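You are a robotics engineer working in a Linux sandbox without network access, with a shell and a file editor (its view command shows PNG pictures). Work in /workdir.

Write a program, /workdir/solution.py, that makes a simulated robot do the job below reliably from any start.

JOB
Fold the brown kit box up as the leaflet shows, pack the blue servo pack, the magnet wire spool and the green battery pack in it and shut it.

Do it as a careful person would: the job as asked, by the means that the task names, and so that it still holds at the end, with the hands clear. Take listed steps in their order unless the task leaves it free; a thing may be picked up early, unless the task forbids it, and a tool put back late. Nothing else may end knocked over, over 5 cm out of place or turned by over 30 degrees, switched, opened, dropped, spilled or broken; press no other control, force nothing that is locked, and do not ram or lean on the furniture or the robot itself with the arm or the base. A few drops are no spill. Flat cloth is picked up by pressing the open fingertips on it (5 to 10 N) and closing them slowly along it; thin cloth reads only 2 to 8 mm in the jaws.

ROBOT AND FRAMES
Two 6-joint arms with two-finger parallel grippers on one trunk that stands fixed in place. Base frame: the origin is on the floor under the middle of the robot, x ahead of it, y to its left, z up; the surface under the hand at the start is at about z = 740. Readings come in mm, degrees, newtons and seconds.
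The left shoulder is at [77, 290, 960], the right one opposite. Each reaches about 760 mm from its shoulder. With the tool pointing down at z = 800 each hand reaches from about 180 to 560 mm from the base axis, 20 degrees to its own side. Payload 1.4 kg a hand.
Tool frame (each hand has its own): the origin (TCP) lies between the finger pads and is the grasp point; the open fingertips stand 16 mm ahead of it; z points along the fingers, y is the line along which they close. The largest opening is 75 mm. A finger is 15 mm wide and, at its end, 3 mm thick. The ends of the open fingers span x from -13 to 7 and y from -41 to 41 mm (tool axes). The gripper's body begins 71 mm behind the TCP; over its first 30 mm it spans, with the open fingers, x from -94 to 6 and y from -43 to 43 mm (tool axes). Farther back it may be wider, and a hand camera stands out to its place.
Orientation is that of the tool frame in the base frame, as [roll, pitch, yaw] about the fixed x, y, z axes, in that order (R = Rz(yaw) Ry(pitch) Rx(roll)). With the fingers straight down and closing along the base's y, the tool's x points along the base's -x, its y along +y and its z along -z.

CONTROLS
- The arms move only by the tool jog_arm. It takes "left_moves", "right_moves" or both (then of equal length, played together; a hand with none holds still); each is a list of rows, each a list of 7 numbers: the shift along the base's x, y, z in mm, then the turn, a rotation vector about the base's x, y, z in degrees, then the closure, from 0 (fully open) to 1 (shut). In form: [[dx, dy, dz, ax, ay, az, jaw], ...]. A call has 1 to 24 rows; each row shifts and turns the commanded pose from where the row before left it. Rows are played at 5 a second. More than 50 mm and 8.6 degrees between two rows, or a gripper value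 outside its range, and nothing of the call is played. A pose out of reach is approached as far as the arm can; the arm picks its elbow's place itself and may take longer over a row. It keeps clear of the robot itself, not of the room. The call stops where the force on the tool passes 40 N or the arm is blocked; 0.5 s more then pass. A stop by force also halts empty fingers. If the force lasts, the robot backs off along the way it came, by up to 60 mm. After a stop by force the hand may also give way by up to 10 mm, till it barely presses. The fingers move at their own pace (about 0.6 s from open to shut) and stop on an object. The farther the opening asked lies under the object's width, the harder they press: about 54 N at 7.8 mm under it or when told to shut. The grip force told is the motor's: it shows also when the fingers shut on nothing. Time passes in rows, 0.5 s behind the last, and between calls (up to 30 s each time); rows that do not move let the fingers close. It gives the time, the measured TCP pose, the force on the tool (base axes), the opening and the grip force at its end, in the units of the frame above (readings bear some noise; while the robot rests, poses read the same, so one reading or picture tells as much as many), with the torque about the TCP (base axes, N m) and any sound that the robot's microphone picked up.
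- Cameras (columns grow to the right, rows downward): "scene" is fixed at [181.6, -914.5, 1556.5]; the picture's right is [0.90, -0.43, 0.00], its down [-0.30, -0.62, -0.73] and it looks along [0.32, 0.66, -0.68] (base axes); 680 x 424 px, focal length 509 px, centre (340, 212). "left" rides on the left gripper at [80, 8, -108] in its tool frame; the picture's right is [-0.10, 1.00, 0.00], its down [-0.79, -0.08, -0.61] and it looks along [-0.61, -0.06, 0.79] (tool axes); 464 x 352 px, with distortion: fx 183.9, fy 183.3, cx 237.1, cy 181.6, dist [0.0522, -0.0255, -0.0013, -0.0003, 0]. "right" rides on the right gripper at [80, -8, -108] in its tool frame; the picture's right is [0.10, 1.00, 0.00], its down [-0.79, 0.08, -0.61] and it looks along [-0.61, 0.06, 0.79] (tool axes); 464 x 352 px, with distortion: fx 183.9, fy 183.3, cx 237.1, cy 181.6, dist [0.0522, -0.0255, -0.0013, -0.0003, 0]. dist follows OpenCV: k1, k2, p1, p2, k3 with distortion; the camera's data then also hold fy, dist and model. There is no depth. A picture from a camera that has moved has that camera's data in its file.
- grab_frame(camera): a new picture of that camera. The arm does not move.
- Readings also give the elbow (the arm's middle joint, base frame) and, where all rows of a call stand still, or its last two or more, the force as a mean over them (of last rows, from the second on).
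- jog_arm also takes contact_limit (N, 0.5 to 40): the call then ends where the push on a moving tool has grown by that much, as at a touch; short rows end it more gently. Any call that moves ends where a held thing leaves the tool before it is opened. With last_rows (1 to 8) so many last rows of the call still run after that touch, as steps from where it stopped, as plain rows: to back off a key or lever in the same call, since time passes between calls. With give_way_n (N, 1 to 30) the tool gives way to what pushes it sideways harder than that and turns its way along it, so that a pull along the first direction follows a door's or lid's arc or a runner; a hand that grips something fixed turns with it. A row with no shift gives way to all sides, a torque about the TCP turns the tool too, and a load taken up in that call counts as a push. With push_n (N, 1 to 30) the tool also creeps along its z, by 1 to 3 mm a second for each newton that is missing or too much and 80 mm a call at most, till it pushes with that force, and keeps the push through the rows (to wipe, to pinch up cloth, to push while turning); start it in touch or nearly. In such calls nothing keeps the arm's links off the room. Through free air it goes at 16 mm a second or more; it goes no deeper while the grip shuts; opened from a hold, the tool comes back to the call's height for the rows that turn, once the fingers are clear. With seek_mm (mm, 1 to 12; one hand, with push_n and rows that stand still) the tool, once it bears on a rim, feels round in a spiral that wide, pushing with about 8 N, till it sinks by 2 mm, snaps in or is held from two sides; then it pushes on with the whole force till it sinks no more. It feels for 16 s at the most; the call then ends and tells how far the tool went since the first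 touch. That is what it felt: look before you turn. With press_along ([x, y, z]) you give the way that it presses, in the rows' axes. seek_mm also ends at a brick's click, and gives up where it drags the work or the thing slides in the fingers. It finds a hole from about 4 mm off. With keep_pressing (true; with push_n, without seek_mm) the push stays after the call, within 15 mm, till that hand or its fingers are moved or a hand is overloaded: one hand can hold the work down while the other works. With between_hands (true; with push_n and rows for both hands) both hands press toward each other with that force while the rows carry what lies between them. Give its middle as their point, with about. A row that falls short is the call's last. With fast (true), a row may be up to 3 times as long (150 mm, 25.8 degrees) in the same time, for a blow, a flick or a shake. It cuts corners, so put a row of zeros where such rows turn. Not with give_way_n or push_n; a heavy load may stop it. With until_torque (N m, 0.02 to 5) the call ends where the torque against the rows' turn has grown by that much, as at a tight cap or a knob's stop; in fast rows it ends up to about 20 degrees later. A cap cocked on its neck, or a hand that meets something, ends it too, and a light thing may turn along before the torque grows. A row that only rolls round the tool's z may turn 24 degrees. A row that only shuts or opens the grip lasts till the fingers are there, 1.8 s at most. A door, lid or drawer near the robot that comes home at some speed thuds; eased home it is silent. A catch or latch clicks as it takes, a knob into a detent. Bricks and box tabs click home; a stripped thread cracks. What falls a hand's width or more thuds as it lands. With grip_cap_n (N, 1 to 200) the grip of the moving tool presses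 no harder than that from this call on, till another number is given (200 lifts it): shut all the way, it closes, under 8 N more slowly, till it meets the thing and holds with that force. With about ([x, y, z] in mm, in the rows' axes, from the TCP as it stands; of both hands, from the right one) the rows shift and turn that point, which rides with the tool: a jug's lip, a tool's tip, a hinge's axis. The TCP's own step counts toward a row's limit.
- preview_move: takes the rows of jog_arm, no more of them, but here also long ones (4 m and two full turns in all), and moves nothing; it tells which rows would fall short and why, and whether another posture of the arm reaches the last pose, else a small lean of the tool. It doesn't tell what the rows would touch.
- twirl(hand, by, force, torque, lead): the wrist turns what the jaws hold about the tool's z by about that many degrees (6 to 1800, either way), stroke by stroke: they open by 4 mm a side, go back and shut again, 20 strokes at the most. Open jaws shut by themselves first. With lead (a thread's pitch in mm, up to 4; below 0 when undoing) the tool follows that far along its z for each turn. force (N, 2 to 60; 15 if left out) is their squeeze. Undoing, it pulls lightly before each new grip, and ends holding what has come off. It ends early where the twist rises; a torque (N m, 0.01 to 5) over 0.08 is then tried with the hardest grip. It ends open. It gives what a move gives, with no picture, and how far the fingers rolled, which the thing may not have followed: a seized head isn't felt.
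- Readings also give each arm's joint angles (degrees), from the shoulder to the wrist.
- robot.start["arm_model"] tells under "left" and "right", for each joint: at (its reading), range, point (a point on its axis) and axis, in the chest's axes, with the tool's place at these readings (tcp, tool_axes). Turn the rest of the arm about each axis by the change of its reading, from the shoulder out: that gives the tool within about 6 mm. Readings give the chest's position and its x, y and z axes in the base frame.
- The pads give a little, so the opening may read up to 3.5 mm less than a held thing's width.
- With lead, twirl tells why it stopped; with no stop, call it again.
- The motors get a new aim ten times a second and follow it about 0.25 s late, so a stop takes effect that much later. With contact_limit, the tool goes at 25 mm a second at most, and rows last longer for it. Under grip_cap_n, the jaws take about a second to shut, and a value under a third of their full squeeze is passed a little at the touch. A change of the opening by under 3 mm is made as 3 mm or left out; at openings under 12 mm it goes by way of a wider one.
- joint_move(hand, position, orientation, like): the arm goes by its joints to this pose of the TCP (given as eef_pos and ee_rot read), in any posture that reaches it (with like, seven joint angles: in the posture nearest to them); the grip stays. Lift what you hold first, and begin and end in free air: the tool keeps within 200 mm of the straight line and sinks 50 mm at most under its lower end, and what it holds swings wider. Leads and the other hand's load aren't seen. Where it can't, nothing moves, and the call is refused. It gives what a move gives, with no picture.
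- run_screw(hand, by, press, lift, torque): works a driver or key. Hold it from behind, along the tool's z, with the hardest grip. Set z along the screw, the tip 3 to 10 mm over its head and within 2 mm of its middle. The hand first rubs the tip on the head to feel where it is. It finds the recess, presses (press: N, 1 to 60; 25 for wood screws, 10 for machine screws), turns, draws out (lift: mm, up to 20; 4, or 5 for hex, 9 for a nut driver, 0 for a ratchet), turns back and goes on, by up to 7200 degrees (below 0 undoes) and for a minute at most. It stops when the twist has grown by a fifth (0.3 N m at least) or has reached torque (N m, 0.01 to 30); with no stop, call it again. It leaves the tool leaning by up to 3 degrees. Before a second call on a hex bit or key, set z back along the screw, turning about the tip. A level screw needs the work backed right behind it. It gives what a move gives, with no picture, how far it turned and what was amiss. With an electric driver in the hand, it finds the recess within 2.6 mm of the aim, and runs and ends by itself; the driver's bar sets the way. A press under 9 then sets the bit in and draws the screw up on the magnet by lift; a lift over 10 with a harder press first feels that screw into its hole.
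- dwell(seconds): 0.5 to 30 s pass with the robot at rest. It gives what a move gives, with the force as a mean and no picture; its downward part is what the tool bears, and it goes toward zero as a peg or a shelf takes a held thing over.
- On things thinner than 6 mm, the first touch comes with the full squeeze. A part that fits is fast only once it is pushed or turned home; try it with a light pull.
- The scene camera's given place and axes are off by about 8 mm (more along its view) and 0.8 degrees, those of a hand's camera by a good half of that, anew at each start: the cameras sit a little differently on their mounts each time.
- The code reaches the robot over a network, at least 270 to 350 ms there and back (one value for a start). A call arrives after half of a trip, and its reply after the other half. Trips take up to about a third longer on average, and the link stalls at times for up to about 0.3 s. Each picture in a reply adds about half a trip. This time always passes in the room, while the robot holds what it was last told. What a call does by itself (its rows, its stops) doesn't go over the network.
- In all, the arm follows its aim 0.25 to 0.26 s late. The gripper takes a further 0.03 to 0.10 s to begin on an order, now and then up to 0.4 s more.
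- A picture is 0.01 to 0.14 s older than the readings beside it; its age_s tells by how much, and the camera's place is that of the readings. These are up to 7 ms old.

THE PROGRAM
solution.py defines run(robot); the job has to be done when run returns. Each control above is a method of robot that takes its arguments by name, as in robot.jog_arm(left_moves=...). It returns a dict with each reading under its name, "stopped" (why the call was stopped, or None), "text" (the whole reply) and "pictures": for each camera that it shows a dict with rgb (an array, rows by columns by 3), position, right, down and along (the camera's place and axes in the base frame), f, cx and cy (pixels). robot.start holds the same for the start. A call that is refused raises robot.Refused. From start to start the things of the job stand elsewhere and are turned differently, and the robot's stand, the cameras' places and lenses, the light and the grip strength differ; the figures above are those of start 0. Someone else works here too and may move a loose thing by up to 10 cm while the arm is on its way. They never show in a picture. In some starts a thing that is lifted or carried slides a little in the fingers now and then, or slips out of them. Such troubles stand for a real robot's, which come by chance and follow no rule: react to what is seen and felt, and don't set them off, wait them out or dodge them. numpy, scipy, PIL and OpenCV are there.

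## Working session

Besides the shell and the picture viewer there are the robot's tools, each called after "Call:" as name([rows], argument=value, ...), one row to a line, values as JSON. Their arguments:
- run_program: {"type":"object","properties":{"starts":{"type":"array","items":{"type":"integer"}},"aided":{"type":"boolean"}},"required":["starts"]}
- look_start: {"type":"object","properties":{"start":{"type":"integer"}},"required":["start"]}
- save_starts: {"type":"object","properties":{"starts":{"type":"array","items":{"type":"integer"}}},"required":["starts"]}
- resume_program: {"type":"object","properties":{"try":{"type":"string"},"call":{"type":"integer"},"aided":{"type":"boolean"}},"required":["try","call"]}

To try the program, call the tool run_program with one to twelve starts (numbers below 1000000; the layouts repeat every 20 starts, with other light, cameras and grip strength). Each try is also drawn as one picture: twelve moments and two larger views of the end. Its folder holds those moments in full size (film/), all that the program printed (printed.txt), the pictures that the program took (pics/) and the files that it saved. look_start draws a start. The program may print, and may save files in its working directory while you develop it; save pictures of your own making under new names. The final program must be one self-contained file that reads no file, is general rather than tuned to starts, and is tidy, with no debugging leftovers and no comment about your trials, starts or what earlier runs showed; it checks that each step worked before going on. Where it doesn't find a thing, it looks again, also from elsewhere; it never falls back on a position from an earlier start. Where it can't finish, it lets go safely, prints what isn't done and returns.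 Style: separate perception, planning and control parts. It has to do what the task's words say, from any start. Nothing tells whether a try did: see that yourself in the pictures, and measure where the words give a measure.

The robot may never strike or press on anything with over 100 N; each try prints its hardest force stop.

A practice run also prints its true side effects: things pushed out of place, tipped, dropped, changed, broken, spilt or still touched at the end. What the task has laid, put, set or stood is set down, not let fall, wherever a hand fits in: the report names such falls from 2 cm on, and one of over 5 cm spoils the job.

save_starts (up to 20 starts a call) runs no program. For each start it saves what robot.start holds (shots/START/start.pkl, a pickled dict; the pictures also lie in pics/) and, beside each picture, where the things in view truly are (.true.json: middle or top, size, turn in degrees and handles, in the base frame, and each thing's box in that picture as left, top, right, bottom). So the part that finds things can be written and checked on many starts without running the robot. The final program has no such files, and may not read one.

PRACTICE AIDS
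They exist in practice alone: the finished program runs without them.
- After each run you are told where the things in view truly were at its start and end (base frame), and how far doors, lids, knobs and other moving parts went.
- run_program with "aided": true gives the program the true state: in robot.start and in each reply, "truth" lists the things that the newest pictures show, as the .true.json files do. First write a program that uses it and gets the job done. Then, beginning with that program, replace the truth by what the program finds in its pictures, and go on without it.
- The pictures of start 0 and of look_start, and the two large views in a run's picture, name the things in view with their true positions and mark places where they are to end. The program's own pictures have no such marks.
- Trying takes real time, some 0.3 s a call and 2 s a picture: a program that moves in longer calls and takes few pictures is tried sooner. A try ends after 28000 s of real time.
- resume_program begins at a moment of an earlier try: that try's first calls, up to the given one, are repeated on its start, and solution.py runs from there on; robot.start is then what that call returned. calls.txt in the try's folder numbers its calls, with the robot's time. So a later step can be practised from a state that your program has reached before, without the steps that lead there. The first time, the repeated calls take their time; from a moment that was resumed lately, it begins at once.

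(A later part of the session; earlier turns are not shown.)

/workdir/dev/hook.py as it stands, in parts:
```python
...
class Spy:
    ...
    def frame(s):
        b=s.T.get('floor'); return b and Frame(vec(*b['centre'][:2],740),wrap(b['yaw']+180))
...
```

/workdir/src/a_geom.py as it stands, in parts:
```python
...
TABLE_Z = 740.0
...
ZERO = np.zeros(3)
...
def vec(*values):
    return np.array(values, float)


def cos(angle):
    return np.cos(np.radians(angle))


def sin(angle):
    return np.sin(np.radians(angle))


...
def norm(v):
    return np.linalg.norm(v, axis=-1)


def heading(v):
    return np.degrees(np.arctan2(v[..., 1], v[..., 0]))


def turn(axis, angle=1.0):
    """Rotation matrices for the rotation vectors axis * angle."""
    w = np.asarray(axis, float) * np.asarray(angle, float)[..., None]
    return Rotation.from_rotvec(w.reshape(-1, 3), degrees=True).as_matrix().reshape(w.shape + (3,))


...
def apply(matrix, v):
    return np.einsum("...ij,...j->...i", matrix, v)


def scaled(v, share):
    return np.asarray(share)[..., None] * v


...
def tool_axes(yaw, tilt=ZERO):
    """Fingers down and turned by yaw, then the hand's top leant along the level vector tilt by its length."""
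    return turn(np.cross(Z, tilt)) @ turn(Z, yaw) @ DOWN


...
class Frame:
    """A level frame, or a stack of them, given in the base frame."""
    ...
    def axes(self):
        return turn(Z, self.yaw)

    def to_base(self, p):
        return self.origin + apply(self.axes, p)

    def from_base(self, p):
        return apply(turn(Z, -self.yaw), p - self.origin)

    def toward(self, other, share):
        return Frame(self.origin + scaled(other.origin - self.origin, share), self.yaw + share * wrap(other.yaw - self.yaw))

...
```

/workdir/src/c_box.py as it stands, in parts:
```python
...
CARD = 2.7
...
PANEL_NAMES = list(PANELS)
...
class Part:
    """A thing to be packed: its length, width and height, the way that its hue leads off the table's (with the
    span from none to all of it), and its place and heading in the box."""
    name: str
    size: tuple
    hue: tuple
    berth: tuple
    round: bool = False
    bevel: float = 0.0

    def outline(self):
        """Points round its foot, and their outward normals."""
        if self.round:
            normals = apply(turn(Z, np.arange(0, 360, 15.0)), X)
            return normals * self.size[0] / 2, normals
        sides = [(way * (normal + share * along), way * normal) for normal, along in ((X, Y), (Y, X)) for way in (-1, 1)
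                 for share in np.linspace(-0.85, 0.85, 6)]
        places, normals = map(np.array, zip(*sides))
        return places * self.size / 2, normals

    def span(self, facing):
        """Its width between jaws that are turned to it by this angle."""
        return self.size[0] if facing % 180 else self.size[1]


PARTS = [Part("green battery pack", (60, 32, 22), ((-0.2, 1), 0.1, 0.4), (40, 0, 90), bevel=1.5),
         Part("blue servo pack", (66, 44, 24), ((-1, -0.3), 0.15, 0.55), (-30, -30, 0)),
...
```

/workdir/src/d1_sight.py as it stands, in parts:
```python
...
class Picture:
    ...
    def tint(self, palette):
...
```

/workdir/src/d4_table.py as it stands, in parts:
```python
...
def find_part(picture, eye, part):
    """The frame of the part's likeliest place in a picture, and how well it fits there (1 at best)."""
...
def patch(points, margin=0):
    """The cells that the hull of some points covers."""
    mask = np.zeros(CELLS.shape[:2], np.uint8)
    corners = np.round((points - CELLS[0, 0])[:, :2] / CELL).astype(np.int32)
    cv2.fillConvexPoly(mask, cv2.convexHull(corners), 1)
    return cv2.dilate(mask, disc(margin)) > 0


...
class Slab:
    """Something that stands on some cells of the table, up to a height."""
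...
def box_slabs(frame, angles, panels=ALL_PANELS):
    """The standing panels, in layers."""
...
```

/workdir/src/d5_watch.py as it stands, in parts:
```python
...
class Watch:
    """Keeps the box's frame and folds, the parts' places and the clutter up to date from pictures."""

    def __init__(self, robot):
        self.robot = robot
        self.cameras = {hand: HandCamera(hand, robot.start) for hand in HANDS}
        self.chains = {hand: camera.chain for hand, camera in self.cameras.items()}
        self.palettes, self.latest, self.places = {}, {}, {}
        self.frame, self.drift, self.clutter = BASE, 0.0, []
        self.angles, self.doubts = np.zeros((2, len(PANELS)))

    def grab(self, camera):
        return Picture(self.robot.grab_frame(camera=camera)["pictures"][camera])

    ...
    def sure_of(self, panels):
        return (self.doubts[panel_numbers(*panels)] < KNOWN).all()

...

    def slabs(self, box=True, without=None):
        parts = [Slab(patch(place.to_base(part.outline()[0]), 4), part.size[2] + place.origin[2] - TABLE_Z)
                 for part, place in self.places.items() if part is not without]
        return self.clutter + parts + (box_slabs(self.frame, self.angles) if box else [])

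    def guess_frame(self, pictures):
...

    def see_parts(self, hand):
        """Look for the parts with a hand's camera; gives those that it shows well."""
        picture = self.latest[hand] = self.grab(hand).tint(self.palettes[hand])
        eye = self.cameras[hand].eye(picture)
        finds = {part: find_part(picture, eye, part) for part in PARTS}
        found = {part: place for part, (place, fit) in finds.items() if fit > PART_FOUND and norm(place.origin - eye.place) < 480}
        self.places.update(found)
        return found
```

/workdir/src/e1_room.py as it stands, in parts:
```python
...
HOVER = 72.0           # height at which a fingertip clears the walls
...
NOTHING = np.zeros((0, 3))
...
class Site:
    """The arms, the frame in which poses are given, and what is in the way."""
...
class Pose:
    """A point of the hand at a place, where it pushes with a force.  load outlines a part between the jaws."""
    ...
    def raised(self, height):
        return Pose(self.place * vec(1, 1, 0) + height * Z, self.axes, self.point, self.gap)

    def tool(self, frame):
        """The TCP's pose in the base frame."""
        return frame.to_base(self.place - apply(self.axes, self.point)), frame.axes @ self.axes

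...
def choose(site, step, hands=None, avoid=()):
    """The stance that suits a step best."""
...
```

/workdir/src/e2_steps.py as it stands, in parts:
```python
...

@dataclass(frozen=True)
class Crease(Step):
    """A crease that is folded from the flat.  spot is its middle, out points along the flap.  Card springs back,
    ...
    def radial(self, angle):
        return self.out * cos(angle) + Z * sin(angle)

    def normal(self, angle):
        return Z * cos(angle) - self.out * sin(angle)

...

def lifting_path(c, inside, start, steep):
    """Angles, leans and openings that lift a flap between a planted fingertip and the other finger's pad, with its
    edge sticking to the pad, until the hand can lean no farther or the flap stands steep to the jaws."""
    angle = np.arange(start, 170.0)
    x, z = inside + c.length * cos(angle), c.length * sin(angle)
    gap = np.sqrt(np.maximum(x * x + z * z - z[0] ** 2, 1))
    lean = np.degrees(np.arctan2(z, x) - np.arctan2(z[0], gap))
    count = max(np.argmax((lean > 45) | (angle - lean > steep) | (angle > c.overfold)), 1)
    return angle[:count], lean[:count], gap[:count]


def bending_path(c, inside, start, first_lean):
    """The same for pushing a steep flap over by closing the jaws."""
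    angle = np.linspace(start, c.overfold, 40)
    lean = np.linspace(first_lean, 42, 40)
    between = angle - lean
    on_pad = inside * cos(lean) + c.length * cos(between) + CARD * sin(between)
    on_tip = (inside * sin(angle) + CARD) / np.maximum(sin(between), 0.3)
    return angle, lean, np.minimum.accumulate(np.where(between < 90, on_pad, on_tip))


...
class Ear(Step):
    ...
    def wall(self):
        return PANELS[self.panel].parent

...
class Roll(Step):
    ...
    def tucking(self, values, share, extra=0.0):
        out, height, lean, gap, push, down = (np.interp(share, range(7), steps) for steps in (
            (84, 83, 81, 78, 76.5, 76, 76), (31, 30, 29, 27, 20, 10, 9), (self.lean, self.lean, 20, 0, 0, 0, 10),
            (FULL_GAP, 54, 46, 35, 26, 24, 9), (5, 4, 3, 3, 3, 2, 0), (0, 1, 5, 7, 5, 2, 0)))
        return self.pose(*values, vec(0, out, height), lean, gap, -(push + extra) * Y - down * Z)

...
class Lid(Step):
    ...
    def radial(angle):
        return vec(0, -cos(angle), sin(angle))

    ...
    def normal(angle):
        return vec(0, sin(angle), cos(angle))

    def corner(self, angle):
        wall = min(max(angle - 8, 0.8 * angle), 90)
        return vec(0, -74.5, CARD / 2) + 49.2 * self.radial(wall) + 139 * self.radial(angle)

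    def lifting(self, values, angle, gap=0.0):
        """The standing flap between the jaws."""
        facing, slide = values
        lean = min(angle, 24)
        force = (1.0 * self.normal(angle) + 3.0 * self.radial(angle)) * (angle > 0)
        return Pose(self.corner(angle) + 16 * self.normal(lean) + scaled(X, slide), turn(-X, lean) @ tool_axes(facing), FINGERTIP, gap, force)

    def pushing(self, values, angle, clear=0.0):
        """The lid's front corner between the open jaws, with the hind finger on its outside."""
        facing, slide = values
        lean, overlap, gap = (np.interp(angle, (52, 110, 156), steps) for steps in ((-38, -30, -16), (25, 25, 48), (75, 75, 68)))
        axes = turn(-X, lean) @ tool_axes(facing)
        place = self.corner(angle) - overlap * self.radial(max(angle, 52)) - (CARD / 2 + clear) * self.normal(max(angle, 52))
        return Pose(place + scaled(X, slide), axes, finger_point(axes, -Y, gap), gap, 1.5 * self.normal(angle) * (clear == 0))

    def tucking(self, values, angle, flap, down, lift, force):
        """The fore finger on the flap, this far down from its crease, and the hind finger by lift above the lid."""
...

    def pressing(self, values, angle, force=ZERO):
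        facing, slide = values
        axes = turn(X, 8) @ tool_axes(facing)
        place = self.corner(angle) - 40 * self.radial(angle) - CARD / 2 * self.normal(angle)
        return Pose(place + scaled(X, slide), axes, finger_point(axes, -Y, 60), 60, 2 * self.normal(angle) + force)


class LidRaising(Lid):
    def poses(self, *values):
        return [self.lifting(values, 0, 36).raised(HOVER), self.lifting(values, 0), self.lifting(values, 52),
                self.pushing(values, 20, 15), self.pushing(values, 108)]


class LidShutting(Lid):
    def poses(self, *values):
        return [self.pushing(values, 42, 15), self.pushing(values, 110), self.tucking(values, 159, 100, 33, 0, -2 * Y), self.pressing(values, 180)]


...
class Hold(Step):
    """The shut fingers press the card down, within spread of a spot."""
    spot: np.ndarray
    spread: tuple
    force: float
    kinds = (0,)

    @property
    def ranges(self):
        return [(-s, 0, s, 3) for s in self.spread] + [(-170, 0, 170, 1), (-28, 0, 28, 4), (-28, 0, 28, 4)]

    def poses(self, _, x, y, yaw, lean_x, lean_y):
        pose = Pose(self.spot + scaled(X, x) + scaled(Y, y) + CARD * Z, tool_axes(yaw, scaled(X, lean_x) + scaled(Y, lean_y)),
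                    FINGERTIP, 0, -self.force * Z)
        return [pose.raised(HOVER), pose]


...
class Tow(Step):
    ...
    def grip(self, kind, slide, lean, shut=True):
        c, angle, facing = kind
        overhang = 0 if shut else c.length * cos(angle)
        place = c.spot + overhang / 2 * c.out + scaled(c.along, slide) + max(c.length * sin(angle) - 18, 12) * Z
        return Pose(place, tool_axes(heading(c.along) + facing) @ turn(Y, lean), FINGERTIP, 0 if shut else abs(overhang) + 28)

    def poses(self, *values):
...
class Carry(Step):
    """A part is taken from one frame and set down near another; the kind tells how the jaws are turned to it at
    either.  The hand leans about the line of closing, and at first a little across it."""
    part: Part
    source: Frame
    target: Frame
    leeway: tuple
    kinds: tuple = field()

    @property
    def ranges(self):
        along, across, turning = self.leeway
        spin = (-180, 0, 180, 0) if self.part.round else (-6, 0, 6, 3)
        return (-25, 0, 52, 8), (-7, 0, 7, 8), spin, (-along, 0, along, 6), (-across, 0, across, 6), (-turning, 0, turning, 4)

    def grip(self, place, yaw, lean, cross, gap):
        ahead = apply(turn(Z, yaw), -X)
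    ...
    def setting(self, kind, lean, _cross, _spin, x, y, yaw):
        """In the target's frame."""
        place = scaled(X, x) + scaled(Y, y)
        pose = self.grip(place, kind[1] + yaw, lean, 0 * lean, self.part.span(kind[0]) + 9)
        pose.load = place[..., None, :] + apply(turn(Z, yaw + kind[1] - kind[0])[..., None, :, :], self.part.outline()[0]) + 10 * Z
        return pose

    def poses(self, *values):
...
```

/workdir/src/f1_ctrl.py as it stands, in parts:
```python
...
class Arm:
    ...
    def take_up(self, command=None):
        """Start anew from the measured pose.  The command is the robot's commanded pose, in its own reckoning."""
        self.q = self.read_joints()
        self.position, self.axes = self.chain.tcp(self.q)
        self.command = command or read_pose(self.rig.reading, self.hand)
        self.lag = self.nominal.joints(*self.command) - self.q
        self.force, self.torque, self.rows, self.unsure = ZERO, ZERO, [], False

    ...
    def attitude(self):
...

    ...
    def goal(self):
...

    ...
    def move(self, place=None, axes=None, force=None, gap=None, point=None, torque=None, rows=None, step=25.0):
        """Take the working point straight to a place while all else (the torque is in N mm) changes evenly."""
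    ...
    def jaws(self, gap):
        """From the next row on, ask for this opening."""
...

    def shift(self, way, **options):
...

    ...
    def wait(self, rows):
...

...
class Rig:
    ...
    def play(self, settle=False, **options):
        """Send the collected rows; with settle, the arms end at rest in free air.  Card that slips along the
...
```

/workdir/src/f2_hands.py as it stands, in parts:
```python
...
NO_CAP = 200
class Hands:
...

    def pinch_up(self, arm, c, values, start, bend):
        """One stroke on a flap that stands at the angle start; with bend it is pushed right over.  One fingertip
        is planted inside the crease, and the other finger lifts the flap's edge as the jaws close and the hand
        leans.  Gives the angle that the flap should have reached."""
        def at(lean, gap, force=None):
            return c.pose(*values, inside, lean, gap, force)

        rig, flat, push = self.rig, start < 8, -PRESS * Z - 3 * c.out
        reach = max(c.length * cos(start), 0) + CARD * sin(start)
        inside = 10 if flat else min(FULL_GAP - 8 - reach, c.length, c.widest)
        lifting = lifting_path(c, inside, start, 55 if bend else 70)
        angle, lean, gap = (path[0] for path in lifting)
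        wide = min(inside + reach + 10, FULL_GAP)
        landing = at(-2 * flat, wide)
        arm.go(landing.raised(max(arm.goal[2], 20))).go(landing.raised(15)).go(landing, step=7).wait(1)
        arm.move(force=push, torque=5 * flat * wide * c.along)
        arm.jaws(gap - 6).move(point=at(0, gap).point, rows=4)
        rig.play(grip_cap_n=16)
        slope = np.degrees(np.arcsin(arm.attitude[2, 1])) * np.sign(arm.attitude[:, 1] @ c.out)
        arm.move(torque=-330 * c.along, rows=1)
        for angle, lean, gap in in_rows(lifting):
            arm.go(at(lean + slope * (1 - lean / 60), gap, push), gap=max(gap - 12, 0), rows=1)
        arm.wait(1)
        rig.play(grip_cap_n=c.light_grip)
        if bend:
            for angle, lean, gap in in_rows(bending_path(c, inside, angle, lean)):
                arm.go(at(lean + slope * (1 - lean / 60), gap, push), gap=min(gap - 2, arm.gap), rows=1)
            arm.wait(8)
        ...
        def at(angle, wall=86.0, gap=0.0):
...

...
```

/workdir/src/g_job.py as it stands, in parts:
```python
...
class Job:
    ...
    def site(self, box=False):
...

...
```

```bash
cd /workdir; cp -r src old/src9; python - <<'E'
import re
def sub(f,a,b,n=1):
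    s=open(f).read(); assert s.count(a)>=1,(f,a); open(f,'w').write(s.replace(a,b) if n==0 else s.replace(a,b,n))
# geometry
sub('src/a_geom.py','''    def toward(self, other, share):''','''    def carrying(self, local):
        """A frame that is given in this one, in the base frame."""
        return Frame(self.to_base(local.origin), self.yaw + local.yaw)

    def relative(self, other):
        return Frame(self.from_base(other.origin), other.yaw - self.yaw)

    def toward(self, other, share):''')
# parts
sub('src/c_box.py','''@dataclass(frozen=True)
class Part:''','''@dataclass(frozen=True, eq=False)
class Part:''')
sub('src/c_box.py','berth: tuple','berth: Frame')
s=open('src/c_box.py').read()
s=s[:s.index('PARTS = [')]+'''PARTS = [Part("blue servo pack", (66, 44, 24), ((-1, -0.3), 0.15, 0.55), Frame(vec(-30, -30, CARD), 0)),
         Part("magnet wire spool", (48, 48, 23), ((1, 0), 0.6, 1.0), Frame(vec(-22, 28, CARD), 90), True),
         Part("green battery pack", (60, 32, 22), ((-0.2, 1), 0.1, 0.4), Frame(vec(40, 0, CARD), 90), bevel=1.5)]
'''
s=s.replace('''    def span(self, facing):''','''    def fits_at(self, place):
        """Whether it lies in the box at this place, clear of where the wings and the flap come down."""
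        return (np.abs(place.to_base(self.outline()[0])[:, :2] + (0, 6)) < (78, 68)).all()

    def span(self, facing):''')
open('src/c_box.py','w').write(s)
# watch
sub('src/d5_watch.py','''    """Keeps the box's frame and folds, the parts' places and the clutter up to date from pictures."""''','''    """Keeps the box's frame and folds, the clutter and the parts' places (of packed ones: in the box frame) up to
    date from pictures."""''')
sub('src/d5_watch.py','self.palettes, self.latest, self.places = {}, {}, {}','self.palettes, self.latest, self.places, self.packed = {}, {}, {}, {}')
sub('src/d5_watch.py','''    def slabs(self, box=True, without=None):
        parts = [Slab(patch(place.to_base(part.outline()[0]), 4), part.size[2] + place.origin[2] - TABLE_Z)
                 for part, place in self.places.items() if part is not without]
        return self.clutter + parts + (box_slabs(self.frame, self.angles) if box else [])
''','''    def loose_panels(self):
        return [name for name in PANEL_NAMES if not self.sure_of([name])]

    def note_part(self, part, place):
        self.places.pop(part, None)
        self.packed.pop(part, None)
        if place and part.fits_at(self.frame.relative(place)):
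            self.packed[part] = self.frame.relative(place)
        elif place:
            self.places[part] = place

    def slabs(self, box=True, without=None):
        places = {**self.places, **{part: self.frame.carrying(place) for part, place in self.packed.items() if box}}
        parts = [Slab(patch(place.to_base(part.outline()[0]), 4), part.size[2] + CARD) for part, place in places.items() if part is not without]
        return self.clutter + parts + (box_slabs(self.frame, self.angles) if box else [])
''')
s=open('src/d5_watch.py').read()
s=s[:s.index('    def see_parts')]+'''    def see_parts(self, hand, parts):
        """Look for parts with a hand's camera; gives those that it shows well."""
        picture = self.latest[hand] = self.grab(hand).tint(self.palettes[hand])
        eye = self.cameras[hand].eye(picture)
        finds = {part: find_part(picture, eye, part) for part in parts}
        found = {part: place for part, (place, fit) in finds.items() if fit > PART_FOUND and norm(place.origin - eye.place) < 480}
        for part, place in found.items():
            self.note_part(part, place)
        return found
'''
open('src/d5_watch.py','w').write(s)
# poses
sub('src/e1_room.py','''    def tool(self, frame):''','''    def backed(self, way):
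        """Drawn back along the fingers."""
        return Pose(self.place - way * self.axes[..., 2], self.axes, self.point, self.gap)

    def tool(self, frame):''')
f='src/e2_steps.py'
sub(f,'''def lifting_path(c, inside, start, steep):''','''PAD_REACH = 32.0    # how far up a finger the edge of a flap may lie


def planting(c, start):
    """How far inside a crease the fingertip is planted, for the jaws to span a flap that stands at this angle."""
    rise = c.length * sin(start)
    span = np.sqrt((FULL_GAP - 8) ** 2 - rise ** 2 + min(rise, PAD_REACH) ** 2)
    return min(span - max(c.length * cos(start), 0) - CARD * sin(start), c.length, c.widest)


def lifting_path(c, inside, start, steep):''')
sub(f,'''    gap = np.sqrt(np.maximum(x * x + z * z - z[0] ** 2, 1))
    lean = np.degrees(np.arctan2(z, x) - np.arctan2(z[0], gap))''','''    held = min(z[0], PAD_REACH)
    gap = np.sqrt(np.maximum(x * x + z * z - held ** 2, 1))
    lean = np.degrees(np.arctan2(z, x) - np.arctan2(held, gap))''')
sub(f,'''    lean = np.linspace(first_lean, 42, 40)''','''    lean = np.interp(angle, (start, (start + c.overfold) / 2), (first_lean, 42))''')
sub(f,'''    def lifting(self, values, angle, gap=0.0):
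        """The standing flap between the jaws."""
        facing, slide = values
        lean = min(angle, 24)
        force = (1.0 * self.normal(angle) + 3.0 * self.radial(angle)) * (angle > 0)
        return Pose(self.corner(angle) + 16 * self.normal(lean) + scaled(X, slide), turn(-X, lean) @ tool_axes(facing), FINGERTIP, gap, force)
''','''    def lifting(self, values, angle, flap, shut=True):
        """The creased flap between the jaws.  The hand stays upright until the flap is, too."""
        facing, slide = values
        width = 24 * max(cos(angle + flap), 0)
        place = self.corner(angle) + 16 * self.radial(angle + flap) - width / 2 * Y + scaled(X, slide)
        force = (1.0 * self.normal(angle) + 3.0 * self.radial(angle)) * (angle > 0)
        return Pose(place, turn(-X, np.clip(angle + flap - 90, 0, 24)) @ tool_axes(facing), FINGERTIP, 0 if shut else width + 28, force)
''')
sub(f,'''class LidRaising(Lid):
    def poses(self, *values):
        return [self.lifting(values, 0, 36).raised(HOVER), self.lifting(values, 0), self.lifting(values, 52),
                self.pushing(values, 20, 15), self.pushing(values, 108)]
''','''class LidLifting(Lid):
    def poses(self, *values):
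        return [self.lifting(values, 0, 47, False).raised(HOVER), self.lifting(values, 0, 47), self.lifting(values, 56, 47)]


class LidRaising(Lid):
    def poses(self, *values):
        return [self.pushing(values, 20, 15).backed(60), self.pushing(values, 20, 15), self.pushing(values, 108)]
''')
sub(f,'''    """The shut fingers press the card down, within spread of a spot."""
    spot: np.ndarray
    spread: tuple
    force: float
    kinds = (0,)
''','''    """The shut fingers press the card down, within spread of a spot; the kind tells the spot's y."""
    kinds: tuple = field()
    spread: tuple
    force: float
''')
sub(f,'''    def poses(self, _, x, y, yaw, lean_x, lean_y):
        pose = Pose(self.spot + scaled(X, x) + scaled(Y, y) + CARD * Z,''','''    def poses(self, spot, x, y, yaw, lean_x, lean_y):
        pose = Pose(scaled(X, x) + scaled(Y, spot + y) + CARD * Z,''')
sub(f,'''        overhang = 0 if shut else c.length * cos(angle)
        place = c.spot + overhang / 2 * c.out + scaled(c.along, slide) + max(c.length * sin(angle) - 18, 12) * Z
        return Pose(place, tool_axes(heading(c.along) + facing) @ turn(Y, lean), FINGERTIP, 0 if shut else abs(overhang) + 28)
''','''        height = max(c.length * sin(angle) - 18, 12)
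        face, edge = height * cos(angle) / sin(angle), c.length * cos(angle)
        place = c.spot + (face + edge) / 2 * c.out + scaled(c.along, slide) + height * Z
        return Pose(place, tool_axes(heading(c.along) + facing) @ turn(Y, lean), FINGERTIP, 0 if shut else abs(edge - face) + 32)
''')
sub(f,'''    """A part is taken from one frame and set down near another; the kind tells how the jaws are turned to it at
    either.  The hand leans about the line of closing, and at first a little across it."""
    part: Part
    source: Frame
    target: Frame
    leeway: tuple
    kinds: tuple = field()
''','''    """A part is taken from one frame and set down near another, with a margin round it; the kind tells how the jaws
    are turned to it at either.  The hand leans about the line of closing, and at first a little across it."""
    part: Part
    source: Frame
    target: Frame
    leeway: tuple
    margin: float
    kinds: tuple = field()
''')
sub(f,'''        pose.load = place[..., None, :] + apply(turn(Z, yaw + kind[1] - kind[0])[..., None, :, :], self.part.outline()[0]) + 10 * Z
        return pose
''','''        foot, out = self.part.outline()
        pose.load = place[..., None, :] + apply(turn(Z, yaw + kind[1] - kind[0])[..., None, :, :], foot + self.margin * out) + 10 * Z
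        return pose

    def arrival(self, kind, *values):
        """The part's frame in the target's when it has been set down."""
        *_, x, y, yaw = values
        return Frame(vec(x, y, 0), float(yaw) + kind[1] - kind[0])
''')
s=open(f).read()
s+='''

def plan_carry(site, part, source, berth):
    """The carry that takes a part to its berth, and its stance.  A part that is too far off or ill turned for that
    is first brought nearer."""
    def rated(carry, hands=None):
        return carry, choose(Site(site.chains, carry.target, site.slabs), carry, hands)

    across = ((0, 0), (0, 180)) if part.round else ((0, 0), (0, 180), (180, 0), (180, 180))
    direct = rated(Carry(part, source, berth, (4, 4, 60 if part.round else 6), 0, across))
    if direct[1].room > 6:
        return direct
    options = [direct]
    for hand in HANDS:
        way = (source.origin - SHOULDER[hand]) * vec(1, 1, 0)
        nearer = Frame(source.origin - way * (1 - min(460 / norm(way), 0.9)), source.yaw)
        for facings in ((0, 180), (90, 270))[:2 - part.round]:
            options.append(rated(Carry(part, source, nearer, (60, 60, 60), 18, tuple((f, f) for f in facings)), [hand]))
    return max(options, key=lambda option: min(option[1].room, 16) - 9 * (option[0].kinds[0][0] == 90))
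'''
open(f,'w').write(s)
# strokes
f='src/f2_hands.py'
sub(f,'''        reach = max(c.length * cos(start), 0) + CARD * sin(start)
        inside = 10 if flat else min(FULL_GAP - 8 - reach, c.length, c.widest)
''','''        inside = 10 if flat else planting(c, start)
''')
sub(f,'''        wide = min(inside + reach + 10, FULL_GAP)
        landing = at(-2 * flat, wide)''','''        wide = min(gap + CARD * sin(start) + 10, FULL_GAP)
        landing = at(lean - 2 * flat, wide)''')
sub(f,'''np.sign(arm.attitude[:, 1] @ c.out)
''','''np.sign(arm.attitude[:, 1] @ c.out) - lean
''')
sub(f,'''    def pinch_up(''','''    def let_go(self, arm):
        """Open the jaws a little, wherever they are, and draw them up out of the work."""
        arm.take_up(None if arm.unsure else arm.command)
        arm.jaws(arm.width + 16).wait(3).shift(-20 * arm.attitude[:, 2], step=10)
        arm.shift(np.clip(HOVER + 15 - arm.goal[2], 20, 80) * Z, step=15)
        self.rig.play(grip_cap_n=NO_CAP)

    def pinch_up(''')
s=open(f).read()
s+='''
    def lift_lid(self, arm, lid, values, flap):
        """Lift the lid by its flap, far enough for it to stay off the table."""
        rig, astride = self.rig, lid.lifting(values, 0, flap, False)
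        arm.go(astride.raised(HOVER)).go(astride, step=14).go(lid.lifting(values, 0, flap), rows=3).wait(3)
        rig.play(grip_cap_n=18)
        for angle in range(4, 60, 4):
            arm.go(lid.lifting(values, angle, flap), rows=1)
        for angle in range(50, 19, -6):
            arm.go(lid.lifting(values, angle, flap), force=ZERO, rows=1)
        rig.play()
        arm.jaws(60).wait(3).shift(50 * Z)
        rig.play(settle=True, grip_cap_n=NO_CAP)

    def push_lid(self, arm, lid, values, start, end):
        behind = lid.pushing(values, start - 4, 12)
        arm.go(behind.backed(60)).go(behind)
        for angle in np.linspace(start, end, int((end - start) / 5) + 2)[1:]:
            arm.go(lid.pushing(values, angle), rows=1)
        self.rig.play(grip_cap_n=NO_CAP)

    def raise_lid(self, arm, lid, values, start):
        """Push the lid from behind until the back wall is square, and let it come back."""
        self.push_lid(arm, lid, values, start, 108)
        arm.wait(2)
        for angle in range(101, 50, -7):
            arm.go(lid.pushing(values, angle), force=ZERO, rows=1)
        arm.go(lid.pushing(values, 48, 15)).go(lid.pushing(values, 48, 15).backed(70))
        self.rig.play(settle=True)

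    def shut_lid(self, arm, lid, values, start, flap):
        """Push the lid over with one finger, guide its flap behind the front wall with the other, and press it home."""
        self.push_lid(arm, lid, values, start, 132)
        for pose in lid.tucking_path(values, flap):
            arm.go(pose, rows=3).wait(1)
            self.rig.play()
        arm.go(lid.pressing(values, 170), rows=4).go(lid.pressing(values, 180, -3 * Z), rows=4).wait(2)
        self.rig.play()
        arm.move(force=Y - 8 * Z).wait(3)
        self.rig.play()
        arm.move(force=ZERO).shift(12 * Z).shift(70 * Z)
        self.rig.play(settle=True)

    def pick_up(self, arm, part, pose, span):
        """Tells whether the part is in the jaws; the arm's frame is the part's."""
        rig, sink = self.rig, (pose.gap - span) / 2 * abs(pose.axes[2, 1])
        arm.go(pose.raised(40)).go(pose, step=10).wait(1)
        rig.play()
        if arm.tip[2] < pose.place[2] + 11:
            arm.jaws(0).shift(-sink * Z, rows=4).wait(3)
            rig.play(grip_cap_n=45)
        if not span - 6 < arm.width < span + 4 or arm.gap:
            arm.jaws(pose.gap).wait(3).go(pose.raised(HOVER))
            rig.play(settle=True)
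            return False
        arm.load = (part.outline()[0] - pose.place) @ pose.axes + pose.point
        arm.shift(20 * Z, step=10)
        rig.play()
        return True

    def set_down(self, arm, pose):
        arm.go(pose.raised(18), gap=0, step=18).go(pose, gap=0, step=6).move(force=-2.5 * Z).wait(2)
        self.rig.play()
        arm.load = NOTHING
        arm.move(force=ZERO).jaws(pose.gap).wait(3).go(pose.raised(HOVER + 10), step=18)
        self.rig.play(settle=True)
'''
open(f,'w').write(s)
sub('src/e2_steps.py','''    def pressing(self, values, angle, force=ZERO):''','''    def tucking_path(self, values, flap):
        """From a flap that rests at this angle to one that has its edge behind the front wall."""
        return [self.tucking(values, angle, bend, down, lift, vec(0, -push, -press)) for angle, bend, down, lift, push, press in (
            (134, flap, 29, 0, 0, 1), (140, flap + 12, 30, 5, 0, 1.5), (146, (flap + 105) / 2, 31, 5, 1, 1.5), (152, 88, 32, 4, 1.5, 1.5),
            (156, 98, 33, 2, 2, 1), (159, 102, 33, 0, 2, 1), (162, 104, 28, -2, 2, 2), (166, 102, 20, -3, 1.5, 2))]

    def pressing(self, values, angle, force=ZERO):''')
sub('src/e2_steps.py','return [self.pushing(values, 42, 15), self.pushing(values, 110),','return [self.pushing(values, 42, 15).backed(60), self.pushing(values, 42, 15), self.pushing(values, 110),\n               ')
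E
grep -n "class LidShutting" -A5 src/e2_steps.py
```

```text
216:class LidShutting(Lid):
217-    def poses(self, *values):
218-        return [self.pushing(values, 42, 15).backed(60), self.pushing(values, 42, 15), self.pushing(values, 110),
219-                self.tucking(values, 159, 100, 33, 0, -2 * Y), self.pressing(values, 180)]
220-
221-
```

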